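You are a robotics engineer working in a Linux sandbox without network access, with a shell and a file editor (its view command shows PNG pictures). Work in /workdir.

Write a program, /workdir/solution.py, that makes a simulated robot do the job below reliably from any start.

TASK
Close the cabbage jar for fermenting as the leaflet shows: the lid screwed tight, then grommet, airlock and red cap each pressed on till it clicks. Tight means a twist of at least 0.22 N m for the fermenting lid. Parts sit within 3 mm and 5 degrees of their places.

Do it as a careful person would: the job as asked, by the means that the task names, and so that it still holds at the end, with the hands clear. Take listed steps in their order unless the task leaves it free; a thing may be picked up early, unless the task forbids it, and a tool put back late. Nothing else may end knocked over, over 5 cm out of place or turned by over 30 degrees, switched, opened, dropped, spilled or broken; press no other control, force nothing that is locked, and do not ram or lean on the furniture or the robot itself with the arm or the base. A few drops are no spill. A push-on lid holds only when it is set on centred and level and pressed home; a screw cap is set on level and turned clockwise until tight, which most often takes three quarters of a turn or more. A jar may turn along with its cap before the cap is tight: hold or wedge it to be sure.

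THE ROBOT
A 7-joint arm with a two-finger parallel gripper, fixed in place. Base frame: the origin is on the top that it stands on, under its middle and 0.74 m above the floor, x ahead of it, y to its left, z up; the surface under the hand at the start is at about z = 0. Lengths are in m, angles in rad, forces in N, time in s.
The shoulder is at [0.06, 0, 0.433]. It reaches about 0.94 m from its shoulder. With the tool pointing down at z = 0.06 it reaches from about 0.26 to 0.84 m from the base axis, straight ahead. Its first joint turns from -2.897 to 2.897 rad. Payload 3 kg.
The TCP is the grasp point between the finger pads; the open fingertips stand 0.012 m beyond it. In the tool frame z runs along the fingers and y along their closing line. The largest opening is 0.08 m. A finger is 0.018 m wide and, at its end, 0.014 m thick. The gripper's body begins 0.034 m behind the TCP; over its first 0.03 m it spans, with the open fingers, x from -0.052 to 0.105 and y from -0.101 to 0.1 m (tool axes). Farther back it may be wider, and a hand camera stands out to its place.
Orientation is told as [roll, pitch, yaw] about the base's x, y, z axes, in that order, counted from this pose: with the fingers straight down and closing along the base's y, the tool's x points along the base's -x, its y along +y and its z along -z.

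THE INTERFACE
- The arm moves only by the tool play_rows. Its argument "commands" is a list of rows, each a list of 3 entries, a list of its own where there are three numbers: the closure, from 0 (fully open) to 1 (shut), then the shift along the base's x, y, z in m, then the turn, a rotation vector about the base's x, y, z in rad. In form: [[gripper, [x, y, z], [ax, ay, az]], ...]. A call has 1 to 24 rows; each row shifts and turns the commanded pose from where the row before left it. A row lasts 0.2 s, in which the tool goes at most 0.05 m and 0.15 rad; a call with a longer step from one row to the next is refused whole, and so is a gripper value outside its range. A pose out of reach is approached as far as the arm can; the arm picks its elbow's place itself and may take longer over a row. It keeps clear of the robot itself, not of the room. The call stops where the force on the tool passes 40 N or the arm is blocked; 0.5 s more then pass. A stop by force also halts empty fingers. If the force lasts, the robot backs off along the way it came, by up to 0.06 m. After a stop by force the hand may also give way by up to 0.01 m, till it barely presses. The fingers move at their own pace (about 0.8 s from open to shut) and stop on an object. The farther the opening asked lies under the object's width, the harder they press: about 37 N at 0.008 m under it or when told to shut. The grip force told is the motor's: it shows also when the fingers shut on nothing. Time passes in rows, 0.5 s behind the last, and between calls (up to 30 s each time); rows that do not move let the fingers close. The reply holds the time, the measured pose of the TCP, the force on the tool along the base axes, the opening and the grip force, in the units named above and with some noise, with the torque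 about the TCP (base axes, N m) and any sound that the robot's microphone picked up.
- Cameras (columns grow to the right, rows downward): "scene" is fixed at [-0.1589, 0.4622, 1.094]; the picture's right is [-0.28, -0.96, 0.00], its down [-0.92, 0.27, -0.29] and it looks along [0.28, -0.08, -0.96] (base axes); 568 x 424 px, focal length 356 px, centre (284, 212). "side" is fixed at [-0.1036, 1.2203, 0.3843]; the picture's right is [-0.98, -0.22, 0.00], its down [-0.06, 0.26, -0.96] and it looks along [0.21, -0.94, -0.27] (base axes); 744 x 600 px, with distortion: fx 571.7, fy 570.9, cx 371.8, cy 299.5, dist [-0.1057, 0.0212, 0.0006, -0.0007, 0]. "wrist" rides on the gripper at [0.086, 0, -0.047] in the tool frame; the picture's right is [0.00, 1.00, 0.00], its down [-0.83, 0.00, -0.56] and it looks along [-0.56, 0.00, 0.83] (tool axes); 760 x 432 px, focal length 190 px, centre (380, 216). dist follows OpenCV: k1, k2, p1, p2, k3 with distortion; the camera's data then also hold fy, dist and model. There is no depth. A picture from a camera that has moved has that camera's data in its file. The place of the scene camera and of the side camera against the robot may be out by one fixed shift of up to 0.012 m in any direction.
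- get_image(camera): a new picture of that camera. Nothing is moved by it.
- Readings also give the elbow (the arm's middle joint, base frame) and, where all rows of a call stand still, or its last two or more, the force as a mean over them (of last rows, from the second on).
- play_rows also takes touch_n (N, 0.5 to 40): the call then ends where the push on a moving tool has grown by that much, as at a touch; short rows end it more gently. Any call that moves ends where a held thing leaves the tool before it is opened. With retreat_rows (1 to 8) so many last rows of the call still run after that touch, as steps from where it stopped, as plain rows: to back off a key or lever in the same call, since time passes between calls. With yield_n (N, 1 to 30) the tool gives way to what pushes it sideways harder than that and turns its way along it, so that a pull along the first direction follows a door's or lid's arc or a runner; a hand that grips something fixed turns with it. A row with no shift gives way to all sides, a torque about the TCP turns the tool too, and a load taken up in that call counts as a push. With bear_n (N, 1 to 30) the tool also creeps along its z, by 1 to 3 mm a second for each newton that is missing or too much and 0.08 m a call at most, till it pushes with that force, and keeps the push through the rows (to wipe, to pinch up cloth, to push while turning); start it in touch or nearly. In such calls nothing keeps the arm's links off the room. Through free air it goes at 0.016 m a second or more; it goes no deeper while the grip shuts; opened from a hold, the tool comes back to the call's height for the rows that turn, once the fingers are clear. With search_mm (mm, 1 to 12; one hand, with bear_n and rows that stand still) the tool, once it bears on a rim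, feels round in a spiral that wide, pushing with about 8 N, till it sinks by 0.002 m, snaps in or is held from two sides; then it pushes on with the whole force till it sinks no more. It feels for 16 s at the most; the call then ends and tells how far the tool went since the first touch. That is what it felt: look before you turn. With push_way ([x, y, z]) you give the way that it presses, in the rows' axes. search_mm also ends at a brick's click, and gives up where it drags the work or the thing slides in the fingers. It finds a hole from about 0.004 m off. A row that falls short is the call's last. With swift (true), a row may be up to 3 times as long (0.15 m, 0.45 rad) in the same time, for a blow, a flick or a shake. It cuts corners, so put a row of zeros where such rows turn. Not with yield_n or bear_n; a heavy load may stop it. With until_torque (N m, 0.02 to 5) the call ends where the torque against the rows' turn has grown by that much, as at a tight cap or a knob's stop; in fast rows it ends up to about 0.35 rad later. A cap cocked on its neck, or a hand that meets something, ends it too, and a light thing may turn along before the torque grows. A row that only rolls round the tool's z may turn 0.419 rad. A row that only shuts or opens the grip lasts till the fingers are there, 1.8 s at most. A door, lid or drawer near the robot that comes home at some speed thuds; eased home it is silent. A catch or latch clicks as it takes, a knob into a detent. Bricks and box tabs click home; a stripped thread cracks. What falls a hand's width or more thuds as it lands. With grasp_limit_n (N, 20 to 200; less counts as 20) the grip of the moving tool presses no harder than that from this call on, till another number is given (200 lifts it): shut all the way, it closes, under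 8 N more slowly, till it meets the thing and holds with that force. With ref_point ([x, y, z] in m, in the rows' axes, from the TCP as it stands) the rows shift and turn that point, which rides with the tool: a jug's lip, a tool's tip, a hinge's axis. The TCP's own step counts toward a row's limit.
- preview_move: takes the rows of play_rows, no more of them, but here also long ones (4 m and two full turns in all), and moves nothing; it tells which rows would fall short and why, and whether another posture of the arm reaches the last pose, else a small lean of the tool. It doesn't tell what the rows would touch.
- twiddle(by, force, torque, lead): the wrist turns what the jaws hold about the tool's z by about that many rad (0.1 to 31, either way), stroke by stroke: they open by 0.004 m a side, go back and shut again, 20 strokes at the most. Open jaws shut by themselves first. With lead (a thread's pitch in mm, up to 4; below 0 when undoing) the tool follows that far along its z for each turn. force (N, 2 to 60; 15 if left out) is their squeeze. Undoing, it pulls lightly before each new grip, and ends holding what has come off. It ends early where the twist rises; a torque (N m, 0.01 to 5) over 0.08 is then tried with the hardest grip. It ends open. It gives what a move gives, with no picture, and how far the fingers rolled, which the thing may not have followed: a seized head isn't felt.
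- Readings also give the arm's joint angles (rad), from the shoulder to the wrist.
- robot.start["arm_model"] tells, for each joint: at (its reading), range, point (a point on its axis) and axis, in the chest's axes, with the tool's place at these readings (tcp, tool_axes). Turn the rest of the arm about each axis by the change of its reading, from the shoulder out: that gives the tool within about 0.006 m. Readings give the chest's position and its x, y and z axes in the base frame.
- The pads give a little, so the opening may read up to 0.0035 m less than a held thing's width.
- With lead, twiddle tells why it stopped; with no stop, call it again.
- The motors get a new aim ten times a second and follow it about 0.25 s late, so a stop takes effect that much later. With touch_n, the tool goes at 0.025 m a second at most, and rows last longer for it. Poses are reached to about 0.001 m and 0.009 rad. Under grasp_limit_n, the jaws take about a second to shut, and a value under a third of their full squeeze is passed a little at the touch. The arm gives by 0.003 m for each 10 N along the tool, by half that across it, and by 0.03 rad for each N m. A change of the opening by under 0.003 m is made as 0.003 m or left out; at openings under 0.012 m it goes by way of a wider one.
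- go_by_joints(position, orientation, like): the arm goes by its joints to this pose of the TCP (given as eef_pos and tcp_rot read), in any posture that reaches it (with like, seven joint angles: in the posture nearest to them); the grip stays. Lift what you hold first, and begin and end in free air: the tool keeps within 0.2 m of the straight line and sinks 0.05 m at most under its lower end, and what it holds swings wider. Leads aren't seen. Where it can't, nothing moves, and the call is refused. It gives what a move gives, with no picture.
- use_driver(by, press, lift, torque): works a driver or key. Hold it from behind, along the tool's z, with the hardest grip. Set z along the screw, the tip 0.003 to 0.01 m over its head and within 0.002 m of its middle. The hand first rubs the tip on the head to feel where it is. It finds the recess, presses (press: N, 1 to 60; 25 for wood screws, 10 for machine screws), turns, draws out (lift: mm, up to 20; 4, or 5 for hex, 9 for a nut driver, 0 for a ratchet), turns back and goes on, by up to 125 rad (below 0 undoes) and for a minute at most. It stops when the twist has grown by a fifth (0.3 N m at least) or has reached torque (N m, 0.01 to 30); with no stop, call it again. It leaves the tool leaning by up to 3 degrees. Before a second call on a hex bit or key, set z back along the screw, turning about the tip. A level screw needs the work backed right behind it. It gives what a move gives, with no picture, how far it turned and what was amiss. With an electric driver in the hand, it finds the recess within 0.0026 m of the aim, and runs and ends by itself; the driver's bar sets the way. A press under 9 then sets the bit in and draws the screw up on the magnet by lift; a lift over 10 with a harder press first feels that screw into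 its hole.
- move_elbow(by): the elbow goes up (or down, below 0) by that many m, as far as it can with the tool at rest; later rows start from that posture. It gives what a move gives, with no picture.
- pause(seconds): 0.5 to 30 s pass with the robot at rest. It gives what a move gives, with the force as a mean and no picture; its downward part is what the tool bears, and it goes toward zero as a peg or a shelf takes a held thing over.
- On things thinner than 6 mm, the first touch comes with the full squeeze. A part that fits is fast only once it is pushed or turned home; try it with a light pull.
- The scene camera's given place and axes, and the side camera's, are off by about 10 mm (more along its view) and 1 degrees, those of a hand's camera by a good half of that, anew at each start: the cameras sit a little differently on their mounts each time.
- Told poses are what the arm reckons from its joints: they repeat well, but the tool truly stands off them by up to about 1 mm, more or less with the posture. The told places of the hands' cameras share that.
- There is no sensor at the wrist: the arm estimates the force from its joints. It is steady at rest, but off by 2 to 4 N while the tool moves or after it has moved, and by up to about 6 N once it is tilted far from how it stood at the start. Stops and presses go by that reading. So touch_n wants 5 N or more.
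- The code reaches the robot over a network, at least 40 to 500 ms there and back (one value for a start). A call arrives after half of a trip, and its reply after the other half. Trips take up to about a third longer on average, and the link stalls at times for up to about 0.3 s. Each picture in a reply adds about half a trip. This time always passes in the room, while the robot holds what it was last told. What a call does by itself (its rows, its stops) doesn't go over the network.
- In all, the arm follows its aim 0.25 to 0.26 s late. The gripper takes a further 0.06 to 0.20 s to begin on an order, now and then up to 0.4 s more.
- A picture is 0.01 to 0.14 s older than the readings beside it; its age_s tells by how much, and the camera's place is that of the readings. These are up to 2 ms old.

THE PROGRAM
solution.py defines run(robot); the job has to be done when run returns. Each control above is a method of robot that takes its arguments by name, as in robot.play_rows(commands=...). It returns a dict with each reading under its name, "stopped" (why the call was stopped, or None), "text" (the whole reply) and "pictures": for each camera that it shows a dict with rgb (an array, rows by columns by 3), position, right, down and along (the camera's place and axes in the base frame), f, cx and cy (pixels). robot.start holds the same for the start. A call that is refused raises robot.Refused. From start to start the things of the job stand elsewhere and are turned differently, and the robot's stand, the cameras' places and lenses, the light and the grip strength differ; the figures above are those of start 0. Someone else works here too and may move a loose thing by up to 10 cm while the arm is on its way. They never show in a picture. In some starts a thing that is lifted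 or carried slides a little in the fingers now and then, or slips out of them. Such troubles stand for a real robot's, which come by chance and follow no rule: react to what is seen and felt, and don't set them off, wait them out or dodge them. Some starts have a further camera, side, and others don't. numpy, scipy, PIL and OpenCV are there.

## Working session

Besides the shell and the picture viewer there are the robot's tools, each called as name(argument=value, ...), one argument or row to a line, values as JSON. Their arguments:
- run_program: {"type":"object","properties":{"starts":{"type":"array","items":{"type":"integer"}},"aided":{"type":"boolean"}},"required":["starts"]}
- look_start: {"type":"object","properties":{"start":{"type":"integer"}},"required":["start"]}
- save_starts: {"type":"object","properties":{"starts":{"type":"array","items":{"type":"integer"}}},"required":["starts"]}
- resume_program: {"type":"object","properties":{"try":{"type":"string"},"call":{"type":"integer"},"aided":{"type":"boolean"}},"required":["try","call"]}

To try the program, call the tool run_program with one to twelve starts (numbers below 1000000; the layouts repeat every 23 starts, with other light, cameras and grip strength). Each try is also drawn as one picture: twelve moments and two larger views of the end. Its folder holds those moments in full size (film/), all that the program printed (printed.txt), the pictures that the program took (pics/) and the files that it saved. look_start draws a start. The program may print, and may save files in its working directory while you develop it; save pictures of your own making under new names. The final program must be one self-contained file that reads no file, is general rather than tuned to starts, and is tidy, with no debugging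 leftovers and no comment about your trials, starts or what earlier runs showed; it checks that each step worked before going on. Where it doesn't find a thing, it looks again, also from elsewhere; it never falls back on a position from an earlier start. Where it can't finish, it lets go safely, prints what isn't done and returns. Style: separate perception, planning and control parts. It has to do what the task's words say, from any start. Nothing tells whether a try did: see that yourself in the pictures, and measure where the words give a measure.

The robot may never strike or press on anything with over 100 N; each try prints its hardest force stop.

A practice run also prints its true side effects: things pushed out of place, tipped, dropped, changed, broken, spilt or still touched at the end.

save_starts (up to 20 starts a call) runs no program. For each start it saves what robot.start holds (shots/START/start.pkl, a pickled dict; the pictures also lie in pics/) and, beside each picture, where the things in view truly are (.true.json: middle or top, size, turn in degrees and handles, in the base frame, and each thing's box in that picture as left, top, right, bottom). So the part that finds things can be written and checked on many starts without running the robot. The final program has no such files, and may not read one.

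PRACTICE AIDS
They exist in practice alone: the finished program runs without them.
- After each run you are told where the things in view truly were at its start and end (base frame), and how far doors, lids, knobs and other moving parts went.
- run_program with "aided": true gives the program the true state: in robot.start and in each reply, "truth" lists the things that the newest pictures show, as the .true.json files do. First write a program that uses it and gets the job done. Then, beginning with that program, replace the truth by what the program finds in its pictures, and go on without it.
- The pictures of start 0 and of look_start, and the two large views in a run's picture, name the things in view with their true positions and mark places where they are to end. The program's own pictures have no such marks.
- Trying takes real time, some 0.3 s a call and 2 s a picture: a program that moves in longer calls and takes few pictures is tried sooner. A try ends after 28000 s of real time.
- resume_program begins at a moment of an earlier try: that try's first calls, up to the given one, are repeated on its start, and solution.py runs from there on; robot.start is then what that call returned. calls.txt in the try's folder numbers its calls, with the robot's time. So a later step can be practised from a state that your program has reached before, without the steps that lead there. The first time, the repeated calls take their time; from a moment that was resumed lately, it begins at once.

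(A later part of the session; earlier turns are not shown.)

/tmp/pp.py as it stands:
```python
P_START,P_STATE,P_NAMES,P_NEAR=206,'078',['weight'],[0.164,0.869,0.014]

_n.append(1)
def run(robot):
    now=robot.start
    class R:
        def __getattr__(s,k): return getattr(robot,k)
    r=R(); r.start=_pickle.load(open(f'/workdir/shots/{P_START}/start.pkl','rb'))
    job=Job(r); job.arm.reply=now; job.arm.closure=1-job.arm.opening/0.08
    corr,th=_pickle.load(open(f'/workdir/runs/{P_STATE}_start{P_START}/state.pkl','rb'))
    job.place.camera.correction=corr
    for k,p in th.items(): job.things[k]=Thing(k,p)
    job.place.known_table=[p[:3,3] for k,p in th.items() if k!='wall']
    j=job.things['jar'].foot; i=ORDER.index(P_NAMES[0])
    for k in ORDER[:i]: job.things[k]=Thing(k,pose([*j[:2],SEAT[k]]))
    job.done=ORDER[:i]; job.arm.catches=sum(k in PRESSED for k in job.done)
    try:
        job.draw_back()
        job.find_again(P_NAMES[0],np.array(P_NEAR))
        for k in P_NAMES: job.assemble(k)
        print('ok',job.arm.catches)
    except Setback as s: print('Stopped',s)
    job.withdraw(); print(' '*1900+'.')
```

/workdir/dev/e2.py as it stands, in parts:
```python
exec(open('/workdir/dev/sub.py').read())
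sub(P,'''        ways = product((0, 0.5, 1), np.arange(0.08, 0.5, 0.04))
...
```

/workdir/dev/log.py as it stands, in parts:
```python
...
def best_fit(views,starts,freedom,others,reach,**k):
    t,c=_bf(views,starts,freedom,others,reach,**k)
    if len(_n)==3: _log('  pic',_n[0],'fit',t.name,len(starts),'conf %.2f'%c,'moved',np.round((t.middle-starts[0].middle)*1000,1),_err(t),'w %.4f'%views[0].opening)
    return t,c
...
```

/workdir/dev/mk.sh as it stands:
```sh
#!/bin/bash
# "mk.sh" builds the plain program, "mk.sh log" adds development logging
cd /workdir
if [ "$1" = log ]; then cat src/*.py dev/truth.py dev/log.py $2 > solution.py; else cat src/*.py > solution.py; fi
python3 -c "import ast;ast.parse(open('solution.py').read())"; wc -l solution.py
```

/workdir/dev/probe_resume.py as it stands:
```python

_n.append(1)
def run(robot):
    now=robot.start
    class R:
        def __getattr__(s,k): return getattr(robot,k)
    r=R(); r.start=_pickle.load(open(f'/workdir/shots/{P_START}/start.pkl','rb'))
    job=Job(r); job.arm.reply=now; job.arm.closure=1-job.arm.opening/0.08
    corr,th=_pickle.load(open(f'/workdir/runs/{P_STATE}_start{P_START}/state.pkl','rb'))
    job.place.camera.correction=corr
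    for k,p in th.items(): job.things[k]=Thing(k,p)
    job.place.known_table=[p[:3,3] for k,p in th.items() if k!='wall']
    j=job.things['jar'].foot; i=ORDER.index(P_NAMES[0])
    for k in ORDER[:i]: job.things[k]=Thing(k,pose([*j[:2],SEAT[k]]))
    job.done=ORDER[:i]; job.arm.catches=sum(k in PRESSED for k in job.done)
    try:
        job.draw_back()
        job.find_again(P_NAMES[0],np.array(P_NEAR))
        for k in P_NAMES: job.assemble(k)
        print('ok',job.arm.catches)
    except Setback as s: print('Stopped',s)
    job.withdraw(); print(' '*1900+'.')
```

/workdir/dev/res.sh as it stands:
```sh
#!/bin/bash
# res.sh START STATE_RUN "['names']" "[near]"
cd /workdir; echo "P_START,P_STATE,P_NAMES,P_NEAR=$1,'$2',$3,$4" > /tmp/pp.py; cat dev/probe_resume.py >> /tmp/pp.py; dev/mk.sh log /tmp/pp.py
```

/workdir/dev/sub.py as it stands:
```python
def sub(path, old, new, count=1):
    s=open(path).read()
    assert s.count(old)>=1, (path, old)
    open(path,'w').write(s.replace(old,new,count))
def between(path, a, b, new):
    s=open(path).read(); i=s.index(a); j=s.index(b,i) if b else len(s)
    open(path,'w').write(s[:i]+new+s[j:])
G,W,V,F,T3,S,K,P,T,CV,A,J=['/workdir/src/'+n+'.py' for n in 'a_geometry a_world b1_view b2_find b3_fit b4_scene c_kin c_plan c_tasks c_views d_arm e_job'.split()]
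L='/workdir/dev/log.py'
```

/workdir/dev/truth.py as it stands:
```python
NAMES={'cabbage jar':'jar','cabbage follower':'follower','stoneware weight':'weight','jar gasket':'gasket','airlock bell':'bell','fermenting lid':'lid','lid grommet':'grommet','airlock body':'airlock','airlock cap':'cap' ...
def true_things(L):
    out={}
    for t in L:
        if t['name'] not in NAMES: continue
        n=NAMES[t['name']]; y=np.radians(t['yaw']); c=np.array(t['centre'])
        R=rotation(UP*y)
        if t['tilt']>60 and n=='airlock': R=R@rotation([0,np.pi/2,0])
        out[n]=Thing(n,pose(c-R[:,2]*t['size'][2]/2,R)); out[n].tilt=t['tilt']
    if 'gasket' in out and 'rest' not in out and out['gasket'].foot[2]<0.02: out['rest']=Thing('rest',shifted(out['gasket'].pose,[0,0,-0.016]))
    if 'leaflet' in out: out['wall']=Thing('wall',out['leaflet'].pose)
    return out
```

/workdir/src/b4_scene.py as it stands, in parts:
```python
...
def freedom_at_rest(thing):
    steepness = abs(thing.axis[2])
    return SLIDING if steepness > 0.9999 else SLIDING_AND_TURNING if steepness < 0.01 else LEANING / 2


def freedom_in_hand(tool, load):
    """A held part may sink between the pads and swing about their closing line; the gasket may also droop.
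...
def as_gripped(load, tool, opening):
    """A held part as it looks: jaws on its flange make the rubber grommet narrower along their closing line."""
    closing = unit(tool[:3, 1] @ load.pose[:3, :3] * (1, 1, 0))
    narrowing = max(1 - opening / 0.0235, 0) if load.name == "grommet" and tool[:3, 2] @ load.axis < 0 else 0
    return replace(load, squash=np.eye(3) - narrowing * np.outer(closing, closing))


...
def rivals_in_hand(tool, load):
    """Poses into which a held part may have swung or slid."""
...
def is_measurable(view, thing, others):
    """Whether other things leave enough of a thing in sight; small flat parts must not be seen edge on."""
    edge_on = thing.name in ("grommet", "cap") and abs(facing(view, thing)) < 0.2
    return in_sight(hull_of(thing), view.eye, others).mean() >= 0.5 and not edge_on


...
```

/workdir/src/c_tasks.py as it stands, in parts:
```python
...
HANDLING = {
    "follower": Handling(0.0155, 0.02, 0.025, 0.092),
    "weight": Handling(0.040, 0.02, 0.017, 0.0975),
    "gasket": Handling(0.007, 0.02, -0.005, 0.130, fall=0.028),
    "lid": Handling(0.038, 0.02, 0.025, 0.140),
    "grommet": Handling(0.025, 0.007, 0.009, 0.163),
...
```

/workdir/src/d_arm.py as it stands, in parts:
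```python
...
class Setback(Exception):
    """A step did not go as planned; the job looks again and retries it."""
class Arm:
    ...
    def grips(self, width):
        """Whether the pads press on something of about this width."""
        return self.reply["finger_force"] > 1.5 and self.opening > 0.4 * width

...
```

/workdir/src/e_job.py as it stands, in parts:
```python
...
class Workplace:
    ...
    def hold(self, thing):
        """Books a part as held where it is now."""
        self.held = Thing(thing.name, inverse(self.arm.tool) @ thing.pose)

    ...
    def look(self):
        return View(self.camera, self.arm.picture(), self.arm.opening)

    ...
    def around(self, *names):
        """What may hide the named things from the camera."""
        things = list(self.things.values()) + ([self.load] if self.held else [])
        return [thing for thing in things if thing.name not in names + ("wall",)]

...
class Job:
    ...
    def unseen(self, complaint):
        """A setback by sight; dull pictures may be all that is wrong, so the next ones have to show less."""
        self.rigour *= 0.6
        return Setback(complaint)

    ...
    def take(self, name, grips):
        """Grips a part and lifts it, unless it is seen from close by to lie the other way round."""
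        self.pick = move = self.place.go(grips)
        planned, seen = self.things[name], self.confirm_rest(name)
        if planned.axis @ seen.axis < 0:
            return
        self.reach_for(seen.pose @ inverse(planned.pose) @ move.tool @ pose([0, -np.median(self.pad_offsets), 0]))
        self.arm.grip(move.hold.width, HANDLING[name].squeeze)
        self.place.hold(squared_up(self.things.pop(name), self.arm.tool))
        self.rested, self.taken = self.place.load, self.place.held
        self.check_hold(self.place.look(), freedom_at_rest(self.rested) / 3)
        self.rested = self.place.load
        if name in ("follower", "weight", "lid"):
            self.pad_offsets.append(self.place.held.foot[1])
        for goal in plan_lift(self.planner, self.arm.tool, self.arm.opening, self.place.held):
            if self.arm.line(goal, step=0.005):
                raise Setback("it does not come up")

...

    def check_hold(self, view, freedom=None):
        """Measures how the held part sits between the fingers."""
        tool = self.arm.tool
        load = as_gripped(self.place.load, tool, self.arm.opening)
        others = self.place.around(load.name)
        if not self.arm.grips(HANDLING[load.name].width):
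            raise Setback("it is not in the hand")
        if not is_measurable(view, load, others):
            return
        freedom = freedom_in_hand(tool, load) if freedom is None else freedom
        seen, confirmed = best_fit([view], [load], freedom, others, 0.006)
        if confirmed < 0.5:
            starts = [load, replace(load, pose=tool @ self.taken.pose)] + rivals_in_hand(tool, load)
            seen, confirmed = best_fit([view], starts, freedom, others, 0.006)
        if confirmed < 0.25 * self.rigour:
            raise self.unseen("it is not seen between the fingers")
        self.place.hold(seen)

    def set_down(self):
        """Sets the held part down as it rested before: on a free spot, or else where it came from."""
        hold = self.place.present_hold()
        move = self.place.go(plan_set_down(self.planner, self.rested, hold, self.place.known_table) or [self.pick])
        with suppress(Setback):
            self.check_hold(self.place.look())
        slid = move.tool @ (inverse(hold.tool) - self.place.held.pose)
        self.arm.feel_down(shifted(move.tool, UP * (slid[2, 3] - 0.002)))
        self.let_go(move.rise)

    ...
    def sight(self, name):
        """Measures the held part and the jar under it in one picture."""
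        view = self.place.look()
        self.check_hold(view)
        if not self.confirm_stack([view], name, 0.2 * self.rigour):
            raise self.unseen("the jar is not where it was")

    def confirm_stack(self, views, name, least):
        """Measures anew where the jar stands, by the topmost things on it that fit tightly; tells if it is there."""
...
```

```bash
cd /workdir; cut -c1-200 runs/079_start206/printed.txt | head -50
```

```text
find_again weight t 194.4 [0.1088 0.6918 0.269 ]
  pic 3 fallen weight (array([0.163, 0.869, 0.014]), 'err [-0.6 -0.1  0. ] tilt 0/0')
  pic 6 fallen weight (array([0.163, 0.869, 0.014]), 'err [-0.7  0.   0. ] tilt 0/0')
drag_nearer weight t 232.0 [0.1299 0.6883 0.109 ]
   stop t 252.9 [0.1589, 0.8309, 0.029] [-0.6, 2.1, -1.0] stopped in row 10: the force on the tool changed by as much as was ask
find_again weight t 259.1 [0.1504 0.7603 0.0602]
  pic 9 fallen weight (array([0.156, 0.809, 0.014]), 'err [-1.1  0.7  0. ] tilt 0/0')
  pic 12 fallen weight (array([0.156, 0.809, 0.014]), 'err [-1.   0.6  0. ] tilt 0/0')
take weight t 303.6 [0.1325 0.6873 0.1087]
  pic 13 fit weight 1 conf 0.44 moved [-0.2  0.4  0. ] err [-1.2  1.   0. ] tilt 0/0 w 0.0519
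  pic 14 fit weight 1 conf 0.38 moved [-0.8  0.4  0. ] err [-0.9  0.4  0. ] tilt 0/0 w 0.0391
  pic 14 fit weight 7 conf 0.38 moved [-0.8  0.4  0. ] err [-0.9  0.4  0. ] tilt 0/0 w 0.0391
set_down t 328.4 [0.1548 0.807  0.1018]
  pic 15 fit weight 1 conf 0.65 moved [-0.9  1.4  0.1] err [-0.   0.2  0.6] tilt 1/0 w 0.0391
   stop t 346.5 [0.1201, 0.5427, 0.0318] [0.4, 0.3, -4.6] stopped in row 11: the force on the tool changed by as much as was ask
let_go t 346.5 [0.1201 0.5427 0.0318]
find_again weight t 351.3 [0.1197 0.5426 0.1021]
  pic 18 fallen weight (array([0.119, 0.544, 0.014]), 'err [-0.9  2.8  0. ] tilt 0/0')
  pic 21 fallen weight None
take weight t 394.7 [0.1191 0.5436 0.1085]
  pic 22 fit weight 1 conf 0.42 moved [ 0. -2.  0.] err [-0.9  0.8  0. ] tilt 0/0 w 0.0601
  pic 23 fit weight 1 conf 0.48 moved [-1.6  0.2  0. ] err [-0.5  0.  -0. ] tilt 0/0 w 0.0396
  pic 23 fit weight 7 conf 0.48 moved [-1.6  0.2  0. ] err [-0.5  0.  -0. ] tilt 0/0 w 0.0396
set_on_jar weight t 420.5 [0.1186 0.5423 0.1001]
  pic 24 fit weight 1 conf 0.57 moved [0.5 0.8 0. ] err [-0.4 -0.5  0.2] tilt 0/0 w 0.0396
  pic 24 stack jar conf [0.41] moved [ 0.5 -0.1  0. ] err [-0.1  0.7  0. ] tilt 0/0
  pic 25 fit weight 1 conf 0.59 moved [-0.1 -0.2  0.4] err [-0.2 -0.1  0.4] tilt 0/0 w 0.0396
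  pic 25 stack jar conf [0.42] moved [-0. -0.  0.] err [-0.2  0.6  0. ] tilt 0/0
   stop t 438.9 [0.3181, 0.4121, 0.1261] [-0.2, -0.3, -1.2] stopped in row 8: the force on the tool changed by as much as was aske
let_go t 438.9 [0.3181 0.4121 0.1261]
inspect weight t 443.8 [0.318  0.4116 0.2006]
  pic 27 fit weight 1 conf 0.58 moved [-0.4  1.1 -1.7] err [-0.6  0.7 -1.2] tilt 0/0 w 0.0797
press_home weight t 461.6 [0.3178 0.4113 0.2101]
ok 0
withdraw t 461.6 [0.3178 0.4113 0.2101]
                                                                                                                                                                                                        
```

```bash
cd /workdir; dev/res.sh 202 074 "['bell']" "[0.03,-0.145,0.018]"
```

```text
2197 solution.py
```

resume_program(
  try="074_start202",
  call=393,
  aided=true,
)

```text
start 202: the program ran to its end; ended at 914 s after 136 calls; force stops 0; side effects: none; picture: runs/080_start202/film.png
truly, at the start (base frame, m): cabbage jar middle [0.353, -0.09, 0.075], turned 144.0 degrees; cabbage follower middle [0.565, 0.129, 0.023], turned -103.0 degrees; stoneware weight middle [0.473, 0.311, 0.014], turned -81.0 degrees; jar gasket middle [0.691, -0.084, 0.018], turned -166.0 degrees; airlock bell middle [0.028, -0.218, 0.018], turned -110.0 degrees; fermenting lid middle [0.281, -0.303, 0.019], turned 110.0 degrees; lid grommet middle [0.459, -0.227, 0.009], turned 1.0 degrees; airlock body middle [0.326, 0.128, 0.018], turned 148.0 degrees; airlock cap middle [0.067, -0.322, 0.006], turned -3.0 degrees; gasket rest middle [0.691, -0.084, 0.008], turned -166.0 degrees; airlock block middle [0.177, -0.191, 0.012], turned -135.0 degrees
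truly, at the end (base frame, m): cabbage jar middle [0.353, -0.09, 0.075], turned 143.0 degrees; cabbage follower middle [0.352, -0.091, 0.115], turned -135.0 degrees; stoneware weight middle [0.353, -0.092, 0.111], turned -143.0 degrees; jar gasket middle [0.353, -0.09, 0.132], turned 91.0 degrees; airlock bell middle [0.355, -0.091, 0.208], turned -37.0 degrees; fermenting lid middle [0.353, -0.09, 0.153], turned -41.0 degrees; lid grommet middle [0.353, -0.09, 0.171], turned 2.0 degrees; airlock body middle [0.353, -0.09, 0.201], turned -22.0 degrees; airlock cap middle [0.067, -0.322, 0.006], turned -3.0 degrees; airlock block middle [0.177, -0.191, 0.012], turned -135.0 degrees
5 fit bell 7 conf 0.62 moved [-0.   0.2 -4.7] err [-3.5  0.7  2.7] tilt 12/16 w 0.0198
  pic 15 stack airlock conf [0.83] moved [ 0.7 -0.5  0. ] err [-2.   0.2  1. ] tilt 0/0
  pic 16 fit bell 1 conf 0.64 moved [-0.1 -0.6  0.1] err [-4.2  0.3  1.2] tilt 0/4 w 0.0198
  pic 16 stack airlock conf [0.64] moved [-0.5 -0.6  0. ] err [-2.4 -0.4  1. ] tilt 0/0
let_go t 894.9 [ 0.3571 -0.0916  0.2583]
inspect bell t 898.8 [ 0.3565 -0.091   0.3028]
  pic 18 blue at 0.247 False
  pic 18 blue at 0.227 True
press_home bell t 908.9 [ 0.4029 -0.1037  0.2851]
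ok 2
withdraw t 908.9 [ 0.4029 -0.1037  0.2851]
                                                                                                                                                                                                                                                                                                                                                                                                                                                                                                                                                                                                                                                                                                                                                                                                                                                                                                                                                                                                                                                                                                                                                                                                                                                                                                                                                                                                                                                                                                                                                                                                                                                                                                                                                                                                                                                                                                                                                                            .
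```

```bash
cd /workdir; cut -c1-200 $(ls -d runs/0*_start202 | tail -1)/printed.txt | head -50; grep -B12 -A12 "gasket: it is not seen" runs/078_start202/printed.txt | cut -c1-200
```

```text
find_again bell t 727.1 [ 0.0306 -0.1493  0.1609]
  pic 3 fallen bell (array([ 0.03 , -0.145,  0.018]), 'err [-0.1 -0.1 -0.5] tilt 0/0')
  pic 6 fallen bell (array([ 0.032, -0.145,  0.018]), 'err [ 1.6 -0.2 -0.5] tilt 0/0')
  pic 5 rim 0.00
  right way err [ 1.6 -0.2 -0.5] tilt 0/0
take bell t 762.2 [ 0.0727 -0.3527  0.078 ]
  pic 7 fit bell 1 conf 0.71 moved [0.  0.2 0. ] err [ 1.6  0.  -0.5] tilt 0/0 w 0.0410
  pic 8 fit bell 1 conf 0.21 moved [-0.   1.1  0. ] err [ 1.6  1.1 -0.5] tilt 0/0 w 0.0198
  pic 8 fit bell 7 conf 0.35 moved [-1.  -5.5  0.4] err [ 0.6 -5.5 -0.1] tilt 23/0 w 0.0198
   ASIDE [-0.011 -0.028  0.   ]
set_on_jar bell t 792.7 [ 0.0201 -0.1765  0.1118]
  pic 9 fit bell 1 conf 0.56 moved [-1.1  0.3  0.1] err [ 3.7 -2.2 -2.4] tilt 0/23 w 0.0198
  pic 9 stack airlock conf [0.88] moved [-1.1  1.2  0. ] err [-2.5  0.9  1. ] tilt 0/0
  pic 10 fit bell 1 conf 0.55 moved [-0.2 -0.3 -0. ] err [ 3.4 -1.7 -1.8] tilt 0/23 w 0.0198
  pic 10 stack airlock conf [0.86] moved [-0.  -0.3  0. ] err [-2.5  0.5  1. ] tilt 0/0
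   stop t 810.8 [0.3594, -0.0914, 0.2771] [0.0, -0.5, 2.3] stopped in row 6: the force on the tool changed by as much as was aske
   stop t 818.0 [0.3618, -0.0915, 0.2762] [0.4, -1.2, 1.8] stopped in row 7: the force on the tool changed by as much as was aske
   stop t 825.2 [0.3607, -0.09, 0.2768] [0.1, -0.2, 1.4] stopped in row 6: the force on the tool changed by as much as was aske
   stop t 832.4 [0.3598, -0.0898, 0.2766] [1.0, -1.9, 2.6] stopped in row 6: the force on the tool changed by as much as was aske
   stop t 839.8 [0.3588, -0.0919, 0.2764] [-1.3, -0.6, 1.0] stopped in row 7: the force on the tool changed by as much as was aske
   stop t 847.1 [0.3581, -0.092, 0.2756] [-0.9, 1.3, 1.8] stopped in row 7: the force on the tool changed by as much as was aske
   stop t 851.7 [0.3608, -0.0925, 0.2746] [-1.4, 1.1, 1.5] stopped in row 7: the force on the tool changed by as much as was aske
bell: it caught on an edge
recover bell t 852.8 [ 0.36   -0.0922  0.2799]
find_jar_again bell t 855.5 [ 0.3601 -0.0928  0.3302]
  pic 12 stack airlock conf [0.49] moved [ 0.9 -0.3  0. ] err [-1.6  0.2  1. ] tilt 0/0
set_on_jar bell t 866.9 [ 0.4028 -0.1031  0.2846]
  pic 13 fit bell 1 conf 0.29 moved [-1.8  0.8 -1.8] err [ 6.8 -3.2 -9.6] tilt 0/50 w 0.0198
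  pic 13 fit bell 7 conf 0.41 moved [-4.3  2.2  3.6] err [ 4.3 -1.8 -4.2] tilt 12/50 w 0.0198
  pic 13 stack airlock conf [0.88] moved [-1.1  0.4  0. ] err [-2.6  0.6  1. ] tilt 0/0
  pic 14 fit bell 1 conf 0.39 moved [0.5 0.  1.4] err [ 4.8 -1.3 -1.8] tilt 0/39 w 0.0198
  pic 14 fit bell 7 conf 0.40 moved [-5.6  1.9 11. ] err [-1.3  0.6  7.8] tilt 23/39 w 0.0198
  pic 14 stack airlock conf [0.73] moved [0.  0.1 0. ] err [-2.6  0.7  1. ] tilt 0/0
  pic 15 fit bell 1 conf 0.42 moved [-0.5  0.4  0.2] err [-3.9  1.   7.6] tilt 0/16 w 0.0198
  pic 15 fit bell 7 conf 0.62 moved [-0.   0.2 -4.7] err [-3.5  0.7  2.7] tilt 12/16 w 0.0198
  pic 15 stack airlock conf [0.83] moved [ 0.7 -0.5  0. ] err [-2.   0.2  1. ] tilt 0/0
  pic 16 fit bell 1 conf 0.64 moved [-0.1 -0.6  0.1] err [-4.2  0.3  1.2] tilt 0/4 w 0.0198
  pic 16 stack airlock conf [0.64] moved [-0.5 -0.6  0. ] err [-2.4 -0.4  1. ] tilt 0/0
let_go t 894.9 [ 0.3571 -0.0916  0.2583]
inspect bell t 898.8 [ 0.3565 -0.091   0.3028]
  pic 18 blue at 0.247 False
  pic 18 blue at 0.227 True
press_home bell t 908.9 [ 0.4029 -0.1037  0.2851]
ok 2
withdraw t 908.9 [ 0.4029 -0.1037  0.2851]
                                                                                                                                                                                                        
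  pic 20 stack jar conf [0.33] moved [ 0.1 -0.1  0. ] err [-1.3  0.4  0. ] tilt 0/0
  pic 21 fit weight 1 conf 0.64 moved [-0.1  0.1  0.3] err [-1.1  1.5 -1.1] tilt 0/0 w 0.0398
  pic 21 stack jar conf [0.33] moved [0.1 0.6 0. ] err [-1.2  1.   0. ] tilt 0/0
   stop t 179.9 [0.353, -0.0912, 0.1274] [-0.6, -0.5, -1.1] stopped in row 7: the force on the tool changed by as much as was aske
let_go t 179.9 [ 0.353  -0.0912  0.1274]
inspect weight t 184.8 [ 0.3527 -0.0915  0.202 ]
  pic 23 fit weight 1 conf 0.56 moved [-0.1 -1.2 -2.2] err [-0.9  0.3 -1.7] tilt 1/0 w 0.0798
press_home weight t 201.7 [ 0.4039 -0.1023  0.2103]
take gasket t 201.7 [ 0.4039 -0.1023  0.2103]
  pic 24 fit gasket 1 conf 0.38 moved [2.3 2.  0. ] err [-0.7  1.5  0.3] tilt 0/0 w 0.0272
  pic 25 fit gasket 1 conf 0.24 moved [-3.7  3.3  0. ] err [-1.4  3.8  0.3] tilt 0/0 w 0.0060
  pic 25 fit gasket 13 conf 0.24 moved [-3.7  3.3  0. ] err [-1.4  3.8  0.3] tilt 0/0 w 0.0060
gasket: it is not seen between the fingers
recover gasket t 221.8 [ 0.6896 -0.0133  0.0222]
set_on_jar gasket t 225.9 [ 0.6896 -0.0137  0.0721]
  pic 26 fit gasket 1 conf 0.79 moved [ 0.6  1.9 -1. ] err [-1.6 -0.5 -0.8] tilt 0/0 w 0.0060
  pic 26 stack jar conf [0.35] moved [ 0.1 -1.4  0. ] err [-1.1 -0.4  0. ] tilt 0/0
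  pic 27 fit gasket 1 conf 0.79 moved [-0.2 -0.2  0. ] err [-1.   0.7 -1.2] tilt 0/0 w 0.0060
  pic 27 stack jar conf [0.35] moved [0.6 0.3 0. ] err [-0.5 -0.1  0. ] tilt 0/0
let_go t 247.1 [ 0.4174 -0.1151  0.164 ]
inspect gasket t 251.7 [ 0.4175 -0.1154  0.2307]
  pic 29 fit gasket 1 conf 0.64 moved [-1.3  0.4  0.5] err [-0.8 -0.6  0.7] tilt 2/0 w 0.0800
press_home gasket t 262.1 [ 0.4037 -0.1034  0.21  ]
take lid t 262.1 [ 0.4037 -0.1034  0.21  ]
  pic 30 fit lid 1 conf 0.48 moved [2.9 1.8 0. ] err [ 1.1  0.8 -0.4] tilt 0/0 w 0.0580
```

```bash
cd /workdir; cat > /tmp/ed.py <<'EOF'
exec(open('/workdir/dev/sub.py').read())
between(J,'    def check_hold(self, view, freedom=None):','    def set_down(self):','''    def check_grip(self):
        """Feels whether the fingers have shut on the part, and measures how they have shifted it where it rests."""
        view, load, others = self.view_load()
        if is_measurable(view, load, others):
            seen, confirmed = best_fit([view], [load], freedom_at_rest(load) / 3, others, 0.006)
            if confirmed > 0.3:
                self.place.hold(seen)

    def check_hold(self):
        """Measures how the carried part sits between the fingers; returns the view."""
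        view, load, others = self.view_load()
        if is_measurable(view, load, others):
            tool = self.arm.tool
            seen, confirmed = best_fit([view], [load], freedom_in_hand(tool, load), others, 0.006)
            if confirmed < 0.5:
                starts = [load, replace(load, pose=tool @ self.taken.pose)] + rivals_in_hand(tool, load)
                seen, confirmed = best_fit([view], starts, freedom_in_hand(tool, load), others, 0.006)
            if confirmed < 0.25 * self.rigour:
                raise self.unseen("it is not seen between the fingers")
            self.place.hold(seen)
        return view

    def view_load(self):
        """A view of the held part, that part as it should look, and what may hide it."""
        view, load = self.place.look(), self.place.load
        if not self.arm.grips(HANDLING[load.name].width):
            raise Setback("it is not in the hand")
        return view, as_gripped(load, self.arm.tool, self.arm.opening), self.place.around(load.name)

''')
sub(J,'''        self.rested, self.taken = self.place.load, self.place.held
        self.check_hold(self.place.look(), freedom_at_rest(self.rested) / 3)
        self.rested = self.place.load
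''','''        self.taken = self.place.held
        self.check_grip()
        self.rested = self.place.load
''')
sub(J,'''            self.check_hold(self.place.look())
''','''            self.check_hold()
''')
sub(J,'''        view = self.place.look()
        self.check_hold(view)
        if not self.confirm_stack([view], name, 0.2 * self.rigour):''','''        if not self.confirm_stack([self.check_hold()], name, 0.2 * self.rigour):''')
EOF
python3 /tmp/ed.py; grep -n "self.rested" src/e_job.py
```

```text
101:        self.rested = None  # the held part as it rested then
184:        self.rested = self.place.load
245:        move = self.place.go(plan_set_down(self.planner, self.rested, hold, self.place.known_table) or [self.pick])
```

```bash
cd /workdir; cat > /tmp/ed.py <<'EOF'
exec(open('/workdir/dev/sub.py').read())
sub(J,'''        self.taken = self.place.held
        self.check_grip()
        self.rested = self.place.load
''','''        self.rested, self.taken = self.place.load, self.place.held
        self.check_grip()
''')
sub(J,'''            if confirmed > 0.3:
                self.place.hold(seen)
''','''            if confirmed > 0.3:
                self.rested = seen
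                self.place.hold(seen)
''')
EOF
python3 /tmp/ed.py; grep -n "squash" src/*.py; dev/mk.sh log
```

```text
src/a_world.py:58:    squash: np.ndarray = field(default_factory=lambda: np.eye(3))  # how a grip deforms it, in its own axes
src/b3_fit.py:63:    eye = np.linalg.solve(thing.squash, transform(inverse(thing.pose), view.eye))
src/b3_fit.py:65:    unsquashed = transform(thing.pose, points)
src/b3_fit.py:66:    points, directions = points @ thing.squash, directions @ thing.squash
src/b3_fit.py:72:    keep[keep] = in_sight(unsquashed[keep], view.eye, [thing, *others])
src/b4_scene.py:35:    return replace(load, squash=np.eye(3) - narrowing * np.outer(closing, closing))
2183 solution.py
```

run_program(
  starts=[212,213,214,215,216,217,218,219,220,221,222,223],
  aided=true,
)

```text
start 212: the program ran to its end; ended at 907 s after 506 calls; force stops 0; side effects: none; picture: runs/081_start212/film.png
truly, at the start (base frame, m): cabbage jar middle [0.62, 0.17, 0.075], turned -168.0 degrees; cabbage follower middle [0.471, 0.341, 0.023], turned -49.0 degrees; stoneware weight middle [0.665, 0.456, 0.014], turned -7.0 degrees; jar gasket middle [0.795, 0.324, 0.018], turned -152.0 degrees; airlock bell middle [0.391, 0.084, 0.018], turned 77.0 degrees; fermenting lid middle [0.502, 0.015, 0.019], turned -132.0 degrees; lid grommet middle [0.342, -0.048, 0.009], turned 130.0 degrees; airlock body middle [0.218, 0.046, 0.018], turned -24.0 degrees; airlock cap middle [0.424, -0.163, 0.006], turned -123.0 degrees; airlock block middle [0.277, 0.163, 0.012], turned -120.0 degrees
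truly, at the end (base frame, m): cabbage jar middle [0.619, 0.169, 0.075], turned -171.0 degrees; cabbage follower middle [0.62, 0.169, 0.115], turned 148.0 degrees; stoneware weight middle [0.621, 0.169, 0.111], turned 131.0 degrees; jar gasket middle [0.619, 0.169, 0.132], turned -3.0 degrees; airlock bell middle [0.62, 0.17, 0.208], turned -13.0 degrees; fermenting lid middle [0.619, 0.169, 0.153], turned 16.0 degrees; lid grommet middle [0.619, 0.169, 0.171], turned 167.0 degrees; airlock body middle [0.619, 0.169, 0.201], turned 33.0 degrees; airlock cap middle [0.62, 0.169, 0.239], turned 97.0 degrees; airlock block middle [0.277, 0.163, 0.012], turned -120.0 degrees
.1 -1. ] tilt 0/0 w 0.0414
  pic 66 stack airlock conf [0.51] moved [0.  0.1 0. ] err [ 0.6 -0.4  1. ] tilt 0/0
let_go t 860.8 [0.6191 0.1693 0.2504]
inspect cap t 864.0 [0.6191 0.1695 0.278 ]
  pic 68 fit cap 1 conf 0.82 moved [-0.3 -0.1 -1.2] err [ 0.3 -0.5 -1.2] tilt 1/0 w 0.0801
press_home cap t 879.5 [0.6198 0.1685 0.3045]
   HEARD snap t 893.0 [0.6201, 0.169, 0.2566] [0.0, -0.1, 2.4]
   stop t 893.0 [0.6201, 0.169, 0.2566] [0.0, -0.1, 2.4] stopped in row 10: the force on the tool changed by as much as was ask
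The jar is closed.
withdraw t 895.0 [0.6198 0.1689 0.2869]
pics 68 calls 438
                                                                                                                                                                                                                                                                                                                                                                                                                                                                                                                                                                                                                                                                                                                                                                                                                                                                                                                                                                                                                                                                                                                                                                                                                                                                                                                                                                                                                                                                                                                                                                                                                                                                                                                                                                                                                                                                                                                                                                            .

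start 213: the program ran to its end; ended at 776 s after 499 calls; force stops 0; side effects: none; picture: runs/081_start213/film.png
truly, at the start (base frame, m): cabbage jar middle [0.43, 0.543, 0.075], turned 108.0 degrees; cabbage follower middle [0.166, 0.58, 0.023], turned 160.0 degrees; stoneware weight middle [0.192, 0.804, 0.014], turned -120.0 degrees; jar gasket middle [0.369, 0.743, 0.018], turned -90.0 degrees; airlock bell middle [0.26, 0.136, 0.018], turned -154.0 degrees; fermenting lid middle [0.392, 0.268, 0.019], turned 101.0 degrees; lid grommet middle [0.276, 0.564, 0.009], turned -154.0 degrees; airlock body middle [0.206, 0.411, 0.018], turned 28.0 degrees; airlock cap middle [0.45, 0.084, 0.006], turned -38.0 degrees; airlock block middle [0.26, 0.29, 0.012], turned -90.0 degrees; sauerkraut leaflet middle [0.614, 0.205, 0.133], turned -93.0 degrees
truly, at the end (base frame, m): cabbage jar middle [0.43, 0.543, 0.075], turned 106.0 degrees; cabbage follower middle [0.43, 0.543, 0.115], turned 148.0 degrees; stoneware weight middle [0.429, 0.544, 0.111], turned -71.0 degrees; jar gasket middle [0.429, 0.543, 0.132], turned 39.0 degrees; airlock bell middle [0.428, 0.54, 0.208], turned -124.0 degrees; fermenting lid middle [0.43, 0.543, 0.153], turned -110.0 degrees; lid grommet middle [0.43, 0.543, 0.171], turned -59.0 degrees; airlock body middle [0.43, 0.543, 0.201], turned 141.0 degrees; airlock cap middle [0.43, 0.543, 0.239], turned 102.0 degrees; airlock block middle [0.26, 0.29, 0.012], turned -90.0 degrees
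] tilt 0/0 w 0.0407
  pic 66 stack airlock conf [0.78] moved [-0.  -0.2  0. ] err [ 0.7 -1.7  1. ] tilt 0/0
let_go t 737.1 [0.4304 0.5426 0.2508]
inspect cap t 739.9 [0.4307 0.5421 0.2782]
  pic 68 fit cap 1 conf 0.86 moved [ 0.1  0.7 -1.6] err [ 0.8 -1.  -1.6] tilt 1/0 w 0.0797
press_home cap t 752.4 [0.4305 0.5411 0.3053]
   HEARD snap t 762.8 [0.4309, 0.5417, 0.2562] [-1.6, -1.3, 2.1]
   stop t 762.8 [0.4309, 0.5417, 0.2562] [-1.6, -1.3, 2.1] stopped in row 9: the force on the tool changed by as much as was aske
The jar is closed.
withdraw t 764.8 [0.431  0.5412 0.2859]
pics 68 calls 431
                                                                                                                                                                                                                                                                                                                                                                                                                                                                                                                                                                                                                                                                                                                                                                                                                                                                                                                                                                                                                                                                                                                                                                                                                                                                                                                                                                                                                                                                                                                                                                                                                                                                                                                                                                                                                                                                          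                                                                                                  .

start 214: the program ran to its end; ended at 873 s after 457 calls; force stops 0; side effects: none; picture: runs/081_start214/film.png
truly, at the start (base frame, m): cabbage jar middle [0.425, 0.15, 0.075], turned -111.0 degrees; cabbage follower middle [0.224, 0.053, 0.023], turned 171.0 degrees; stoneware weight middle [0.029, 0.403, 0.014], turned -121.0 degrees; jar gasket middle [0.3, 0.406, 0.018], turned -29.0 degrees; airlock bell middle [0.442, -0.204, 0.018], turned -126.0 degrees; fermenting lid middle [0.575, 0.022, 0.019], turned -35.0 degrees; lid grommet middle [0.356, -0.083, 0.009], turned 0.0 degrees; airlock body middle [0.709, -0.207, 0.018], turned 122.0 degrees; airlock cap middle [0.665, -0.086, 0.006], turned -140.0 degrees; airlock block middle [0.474, -0.106, 0.012], turned -45.0 degrees; sauerkraut leaflet middle [0.818, 0.057, 0.133], turned -44.0 degrees
truly, at the end (base frame, m): cabbage jar middle [0.378, 0.187, 0.075], turned -108.0 degrees; cabbage follower middle [0.58, -0.221, 0.023], turned 4.0 degrees; stoneware weight middle [0.029, 0.403, 0.014], turned -121.0 degrees; jar gasket middle [0.3, 0.406, 0.018], turned -29.0 degrees; airlock bell middle [0.442, -0.204, 0.018], turned -126.0 degrees; fermenting lid middle [0.575, 0.022, 0.019], turned -35.0 degrees; lid grommet middle [0.356, -0.083, 0.009], turned 0.0 degrees; airlock body middle [0.709, -0.207, 0.018], turned 122.0 degrees; airlock cap middle [0.665, -0.086, 0.006], turned -140.0 degrees; airlock block middle [0.474, -0.106, 0.012], turned -45.0 degrees
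, 'push_way': [0, 0, -1], 'search_mm': 4} [0.4283, 0.1531, 0.1892] [-2.6, 1.1, 8.6]
follower: it caught on an edge
Stopped: the follower did not get to its place. Not done: follower, weight, gasket, lid, grommet, airlock, bell, cap.
withdraw t 844.0 [0.4283 0.1531 0.1892]
set_down t 847.0 [0.4283 0.1528 0.2368]
  pic 76 fit follower 1 conf 0.64 moved [ 0.7  0.1 -0.4] err [ 1.4  0.  -0.7] tilt 0/0 w 0.0150
   stop t 861.6 [0.5817, -0.221, 0.0393] [-1.2, -1.2, 1.9] stopped in row 11: the force on the tool changed by as much as was ask
let_go t 861.6 [ 0.5817 -0.221   0.0393]
pics 76 calls 381
                                                                                                                                                                                                                                                                                                                                                                                                                                                                                                                                                                                                                                                                                                                                                                                                                                                                                                                                                                                                                                                                                                                                                                                                                                                                                                                                                                                                                                                                                                                                                                                                                                                                                                                                                                                                                                                                          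                                                                                                  .

start 215: the program ran to its end; ended at 696 s after 349 calls; force stops 0; side effects: none; picture: runs/081_start215/film.png
truly, at the start (base frame, m): cabbage jar middle [0.312, 0.211, 0.075], turned -96.0 degrees; cabbage follower middle [0.111, 0.304, 0.023], turned -75.0 degrees; stoneware weight middle [0.266, 0.59, 0.014], turned -105.0 degrees; jar gasket middle [0.424, 0.464, 0.018], turned -84.0 degrees; airlock bell middle [0.281, -0.156, 0.018], turned 53.0 degrees; fermenting lid middle [0.377, 0.035, 0.019], turned -95.0 degrees; lid grommet middle [0.22, -0.211, 0.009], turned -138.0 degrees; airlock body middle [0.452, 0.205, 0.018], turned -119.0 degrees; airlock cap middle [0.434, -0.127, 0.006], turned -17.0 degrees; airlock block middle [0.26, -0.01, 0.012], turned -90.0 degrees; sauerkraut leaflet middle [0.65, -0.129, 0.133], turned -96.0 degrees; gasket rest middle [0.424, 0.464, 0.008], turned -84.0 degrees
truly, at the end (base frame, m): cabbage jar middle [0.276, 0.262, 0.075], turned -94.0 degrees; cabbage follower middle [0.221, 0.44, 0.023], turned -138.0 degrees; stoneware weight middle [0.266, 0.59, 0.014], turned -105.0 degrees; jar gasket middle [0.424, 0.464, 0.018], turned -84.0 degrees; airlock bell middle [0.281, -0.156, 0.018], turned 53.0 degrees; fermenting lid middle [0.377, 0.035, 0.019], turned -95.0 degrees; lid grommet middle [0.22, -0.211, 0.009], turned -138.0 degrees; airlock body middle [0.452, 0.205, 0.018], turned -119.0 degrees; airlock cap middle [0.434, -0.127, 0.006], turned -17.0 degrees
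hanged by as much as was aske
   bear {'bear_n': 7, 'push_way': [0, 0, -1]} [0.322, 0.2264, 0.188] [-2.1, 1.1, 5.7]
   bear {'bear_n': 7, 'push_way': [0, 0, -1], 'search_mm': 4} [0.3227, 0.2266, 0.1878] [-2.1, 0.7, 3.3]
follower: it caught on an edge
Stopped: the follower did not get to its place. Not done: follower, weight, gasket, lid, grommet, airlock, bell, cap.
withdraw t 666.4 [0.3227 0.2266 0.1878]
set_down t 669.4 [0.323  0.2254 0.2359]
  pic 71 fit follower 1 conf 0.64 moved [0.3 0.3 0.1] err [-0.9  0.2 -1.3] tilt 0/0 w 0.0151
let_go t 686.4 [0.2212 0.4413 0.0378]
pics 71 calls 278
                                                                                                                                                                                                                                                                                                                                                                                                                                                                                                                                                                                                                                                                                                                                                                                                                                                                                                                                                                                                                                                                                                                                                                                                                                                                                                                                                                                                                                                                                                                                                                                                                                                                                                                                                                                                                                                                          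                                                                                                  .

start 216: the program ran to its end; ended at 572 s after 370 calls; force stops 0; side effects: none; picture: runs/081_start216/film.png
truly, at the start (base frame, m): cabbage jar middle [0.448, -0.143, 0.075], turned -178.0 degrees; cabbage follower middle [0.659, -0.248, 0.023], turned -5.0 degrees; stoneware weight middle [0.742, -0.03, 0.014], turned 111.0 degrees; jar gasket middle [0.662, -0.468, 0.018], turned 167.0 degrees; airlock bell middle [0.269, -0.041, 0.018], turned 128.0 degrees; fermenting lid middle [0.221, -0.392, 0.019], turned 2.0 degrees; lid grommet middle [0.342, -0.132, 0.009], turned 178.0 degrees; airlock body middle [0.267, -0.187, 0.045], turned -42.0 degrees; airlock cap middle [0.023, -0.348, 0.006], turned 163.0 degrees; airlock block middle [0.275, -0.218, 0.012], turned -171.0 degrees
truly, at the end (base frame, m): cabbage jar middle [0.447, -0.143, 0.075], turned -180.0 degrees; cabbage follower middle [0.447, -0.144, 0.115], turned 169.0 degrees; stoneware weight middle [0.447, -0.144, 0.111], turned 159.0 degrees; jar gasket middle [0.448, -0.142, 0.132], turned 127.0 degrees; airlock bell middle [0.269, -0.041, 0.018], turned 128.0 degrees; fermenting lid middle [0.447, -0.143, 0.153], turned -149.0 degrees; lid grommet middle [0.491, -0.347, 0.009], turned -62.0 degrees; airlock body middle [0.267, -0.187, 0.045], turned -42.0 degrees; airlock cap middle [0.023, -0.348, 0.006], turned 163.0 degrees; airlock block middle [0.275, -0.218, 0.012], turned -171.0 degrees
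-0.16 -1.46  2.15  1.94 -0.28 -3.28] [ 0.09  0.22 -0.73  2.17  0.97  0.22 -3.21]
   REFUSED [ 1.05 -0.16 -1.46  2.15  1.94 -0.28 -3.28] [ 0.43  0.09 -0.99  2.17  1.25  0.04 -3.3 ]
   REFUSED [ 1.05 -0.16 -1.46  2.15  1.94 -0.28 -3.28] [ 0.25 -0.44 -0.57  2.61  1.56 -0.42 -2.86]
   RRT [[0.36, -0.36, 0.09]]
   REFUSED [ 1.05 -0.16 -1.46  2.15  1.94 -0.28 -3.28] [ 0.43  0.09 -0.99  2.17  1.25  0.04 -3.3 ]
   stop t 558.4 [0.5262, -0.3571, 0.0792] [-1.5, -1.0, -0.2] stopped in row 20: the arm was blocked (hand on something outside); th
let_go t 558.4 [ 0.5262 -0.3571  0.0792]
pics 47 calls 269
                                                                                                                                                                                                                                                                                                                                                                                                                                                                                                                                                                                                                                                                                                                                                                                                                                                                                                                                                                                                                                                                                                                                                                                                                                                                                                                                                                                                                                                                                                                                                                                                                                                                                                                                                                                                                                                                          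                                                                                                  .

start 217: the program ran to its end; ended at 936 s after 581 calls; force stops 0; side effects: none; picture: runs/081_start217/film.png
truly, at the start (base frame, m): cabbage jar middle [0.403, -0.139, 0.075], turned 86.0 degrees; cabbage follower middle [0.417, 0.119, 0.023], turned 19.0 degrees; stoneware weight middle [0.174, -0.209, 0.014], turned -97.0 degrees; jar gasket middle [0.204, 0.167, 0.018], turned 20.0 degrees; airlock bell middle [0.842, -0.157, 0.018], turned 144.0 degrees; fermenting lid middle [0.64, 0.07, 0.019], turned 0.0 degrees; lid grommet middle [0.887, -0.053, 0.009], turned -141.0 degrees; airlock body middle [0.587, -0.148, 0.018], turned -24.0 degrees; airlock cap middle [0.789, 0.048, 0.006], turned 120.0 degrees
truly, at the end (base frame, m): cabbage jar middle [0.402, -0.139, 0.075], turned 83.0 degrees; cabbage follower middle [0.402, -0.139, 0.115], turned 42.0 degrees; stoneware weight middle [0.403, -0.139, 0.111], turned -127.0 degrees; jar gasket middle [0.402, -0.139, 0.132], turned -42.0 degrees; airlock bell middle [0.401, -0.138, 0.208], turned 175.0 degrees; fermenting lid middle [0.402, -0.139, 0.153], turned 151.0 degrees; lid grommet middle [0.402, -0.139, 0.171], turned 45.0 degrees; airlock body middle [0.402, -0.139, 0.201], turned -17.0 degrees; airlock cap middle [0.402, -0.139, 0.239], turned 10.0 degrees
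.0412
  pic 83 stack airlock conf [0.79] moved [-0.1 -0.   0. ] err [-0.6  0.6  1. ] tilt 0/0
let_go t 898.6 [ 0.402  -0.139   0.2496]
inspect cap t 901.4 [ 0.4016 -0.1389  0.277 ]
  pic 85 fit cap 1 conf 0.78 moved [ 0.1 -0.8 -0.6] err [-0.5 -0.2 -0.6] tilt 1/0 w 0.0800
press_home cap t 917.2 [ 0.4011 -0.1384  0.3048]
   HEARD snap t 927.1 [0.4018, -0.1386, 0.2571] [-0.5, -0.3, 2.3]
   stop t 927.1 [0.4018, -0.1386, 0.2571] [-0.5, -0.3, 2.3] stopped in row 8: the force on the tool changed by as much as was aske
The jar is closed.
withdraw t 929.1 [ 0.4011 -0.1382  0.2871]
pics 85 calls 495
                                                                                                                                                                                                                                                                                                                                                                                                                                                                                                                                                                                                                                                                                                                                                                                                                                                                                                                                                                                                                                                                                                                                                                                                                                                                                                                                                                                                                                                                                                                                                                                                                                                                                                                                                                                                                                                                          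                                                                                                  .

start 218: the program ran to its end; ended at 824 s after 511 calls; force stops 0; side effects: none; picture: runs/081_start218/film.png
truly, at the start (base frame, m): cabbage jar middle [0.739, 0.048, 0.075], turned -153.0 degrees; cabbage follower middle [0.577, 0.34, 0.023], turned 129.0 degrees; stoneware weight middle [0.749, 0.457, 0.014], turned -95.0 degrees; jar gasket middle [0.866, 0.231, 0.018], turned -131.0 degrees; airlock bell middle [0.468, -0.196, 0.018], turned 63.0 degrees; fermenting lid middle [0.531, -0.035, 0.019], turned 100.0 degrees; lid grommet middle [0.342, 0.047, 0.009], turned -52.0 degrees; airlock body middle [0.292, -0.195, 0.018], turned -84.0 degrees; airlock cap middle [0.33, -0.096, 0.006], turned -80.0 degrees; sauerkraut leaflet middle [0.561, -0.31, 0.133], turned -133.0 degrees; airlock block middle [0.389, 0.021, 0.012], turned -135.0 degrees
truly, at the end (base frame, m): cabbage jar middle [0.739, 0.048, 0.075], turned -154.0 degrees; cabbage follower middle [0.739, 0.048, 0.115], turned 89.0 degrees; stoneware weight middle [0.74, 0.048, 0.111], turned 102.0 degrees; jar gasket middle [0.739, 0.049, 0.132], turned -179.0 degrees; airlock bell middle [0.74, 0.046, 0.208], turned 33.0 degrees; fermenting lid middle [0.739, 0.048, 0.153], turned -151.0 degrees; lid grommet middle [0.739, 0.048, 0.171], turned -10.0 degrees; airlock body middle [0.739, 0.048, 0.201], turned -60.0 degrees; airlock cap middle [0.739, 0.048, 0.238], turned -97.0 degrees; airlock block middle [0.389, 0.021, 0.012], turned -135.0 degrees
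   0.4] tilt 0/0 w 0.0410
  pic 66 stack airlock conf [0.75] moved [-0.1 -0.1  0. ] err [-0.4 -1.   1. ] tilt 0/0
let_go t 779.5 [0.7376 0.0472 0.2514]
inspect cap t 782.4 [0.7369 0.0465 0.2789]
  pic 68 fit cap 1 conf 0.84 moved [ 0.   0.1 -0.2] err [-0.4 -1.   0.8] tilt 1/0 w 0.0800
press_home cap t 801.8 [0.6984 0.0445 0.3047]
   HEARD snap t 813.0 [0.739, 0.0469, 0.2569] [1.1, 2.9, 3.2]
   stop t 813.0 [0.739, 0.0469, 0.2569] [1.1, 2.9, 3.2] stopped in row 8: the force on the tool changed by as much as was aske
The jar is closed.
withdraw t 815.0 [0.7388 0.0471 0.2869]
pics 68 calls 443
                                                                                                                                                                                                                                                                                                                                                                                                                                                                                                                                                                                                                                                                                                                                                                                                                                                                                                                                                                                                                                                                                                                                                                                                                                                                                                                                                                                                                                                                                                                                                                                                                                                                                                                                                                                                                                                                          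                                                                                                  .

start 219: the program ran to its end; ended at 997 s after 624 calls; force stops 0; side effects: none; picture: runs/081_start219/film.png
truly, at the start (base frame, m): cabbage jar middle [0.689, 0.12, 0.075], turned -54.0 degrees; cabbage follower middle [0.451, 0.361, 0.023], turned -131.0 degrees; stoneware weight middle [0.721, 0.53, 0.014], turned -68.0 degrees; jar gasket middle [0.818, 0.308, 0.018], turned -116.0 degrees; airlock bell middle [0.298, -0.02, 0.018], turned 155.0 degrees; fermenting lid middle [0.486, -0.069, 0.019], turned 130.0 degrees; lid grommet middle [0.615, -0.03, 0.009], turned 76.0 degrees; airlock body middle [0.489, 0.16, 0.018], turned -17.0 degrees; airlock cap middle [0.316, -0.166, 0.006], turned -107.0 degrees; sauerkraut leaflet middle [0.534, -0.339, 0.133], turned -129.0 degrees
truly, at the end (base frame, m): cabbage jar middle [0.689, 0.12, 0.075], turned -57.0 degrees; cabbage follower middle [0.689, 0.119, 0.115], turned 96.0 degrees; stoneware weight middle [0.689, 0.119, 0.111], turned -108.0 degrees; jar gasket middle [0.689, 0.119, 0.132], turned 151.0 degrees; airlock bell middle [0.686, 0.12, 0.208], turned 175.0 degrees; fermenting lid middle [0.689, 0.12, 0.153], turned -92.0 degrees; lid grommet middle [0.689, 0.12, 0.171], turned -136.0 degrees; airlock body middle [0.689, 0.12, 0.201], turned 106.0 degrees; airlock cap middle [0.689, 0.12, 0.237], turned 73.0 degrees; airlock block middle [0.389, 0.021, 0.012], turned -135.0 degrees
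cap t 954.7 [0.6894 0.1192 0.3049]
   stop t 967.8 [0.6898, 0.12, 0.2568] [-0.2, -0.7, 1.6] stopped in row 10: the force on the tool changed by as much as was ask
   HEARD snap t 979.0 [0.6896, 0.1197, 0.2553] [-0.7, -0.7, 9.8]
   HEARD pop t 980.3 [0.6891, 0.1194, 0.2552] [-0.1, -0.1, 4.3]
   HEARD snap t 981.5 [0.6889, 0.1195, 0.256] [-0.6, -0.6, 0.2]
   press 0.0(-0,-1,1) 0.1(+0,+0,3) 0.1(+1,-1,5) 0.1(+1,-0,5) 0.2(-1,-0,7) 0.3(-1,-1,9) 0.4(-0,-0,10) 0.4(-0,-0,10) 1.5(-1,-1,10) 1.6(-0,-0,4) 0.8(-1,-0,0) catches 3
The jar is closed.
withdraw t 983.6 [0.6887 0.12   0.2869]
pics 85 calls 538
                                                                                                                                                                                                                                                                                                                                                                                                                                                                                                                                                                                                                                                                                                                                                                                                                                                                                                                                                                                                                                                                                                                                                                                                                                                                                                                                                                                                                                                                                                                                                                                                                                                                                                                                                                                                                                                                          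                                                                                                  .

start 220: the program ran to its end; ended at 802 s after 486 calls; force stops 0; side effects: none; picture: runs/081_start220/film.png
truly, at the start (base frame, m): cabbage jar middle [0.509, -0.013, 0.075], turned 128.0 degrees; cabbage follower middle [0.369, 0.239, 0.023], turned -166.0 degrees; stoneware weight middle [0.585, 0.309, 0.014], turned -52.0 degrees; jar gasket middle [0.736, 0.075, 0.018], turned -111.0 degrees; airlock bell middle [0.378, -0.046, 0.018], turned -130.0 degrees; fermenting lid middle [0.375, -0.219, 0.019], turned -135.0 degrees; lid grommet middle [0.217, -0.312, 0.009], turned -16.0 degrees; airlock body middle [0.241, -0.048, 0.018], turned 49.0 degrees; airlock cap middle [0.23, -0.228, 0.006], turned -44.0 degrees; sauerkraut leaflet middle [0.487, -0.396, 0.133], turned -129.0 degrees; airlock block middle [0.247, -0.12, 0.012], turned -135.0 degrees
truly, at the end (base frame, m): cabbage jar middle [0.509, -0.013, 0.075], turned 124.0 degrees; cabbage follower middle [0.509, -0.013, 0.115], turned 170.0 degrees; stoneware weight middle [0.509, -0.014, 0.111], turned 124.0 degrees; jar gasket middle [0.509, -0.013, 0.132], turned -33.0 degrees; airlock bell middle [0.509, -0.011, 0.208], turned -7.0 degrees; fermenting lid middle [0.509, -0.013, 0.153], turned 131.0 degrees; lid grommet middle [0.509, -0.013, 0.171], turned 58.0 degrees; airlock body middle [0.509, -0.013, 0.201], turned -11.0 degrees; airlock cap middle [0.509, -0.013, 0.239], turned 7.0 degrees; airlock block middle [0.247, -0.12, 0.012], turned -135.0 degrees
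.0410
  pic 65 stack airlock conf [0.75] moved [-0.  -0.1  0. ] err [-1.1  0.1  1. ] tilt 0/0
let_go t 757.7 [ 0.5086 -0.0129  0.2529]
inspect cap t 760.6 [ 0.5083 -0.0129  0.2798]
  pic 67 fit cap 1 conf 0.82 moved [ 0.3  0.5 -2. ] err [-0.8  0.6 -2. ] tilt 0/0 w 0.0799
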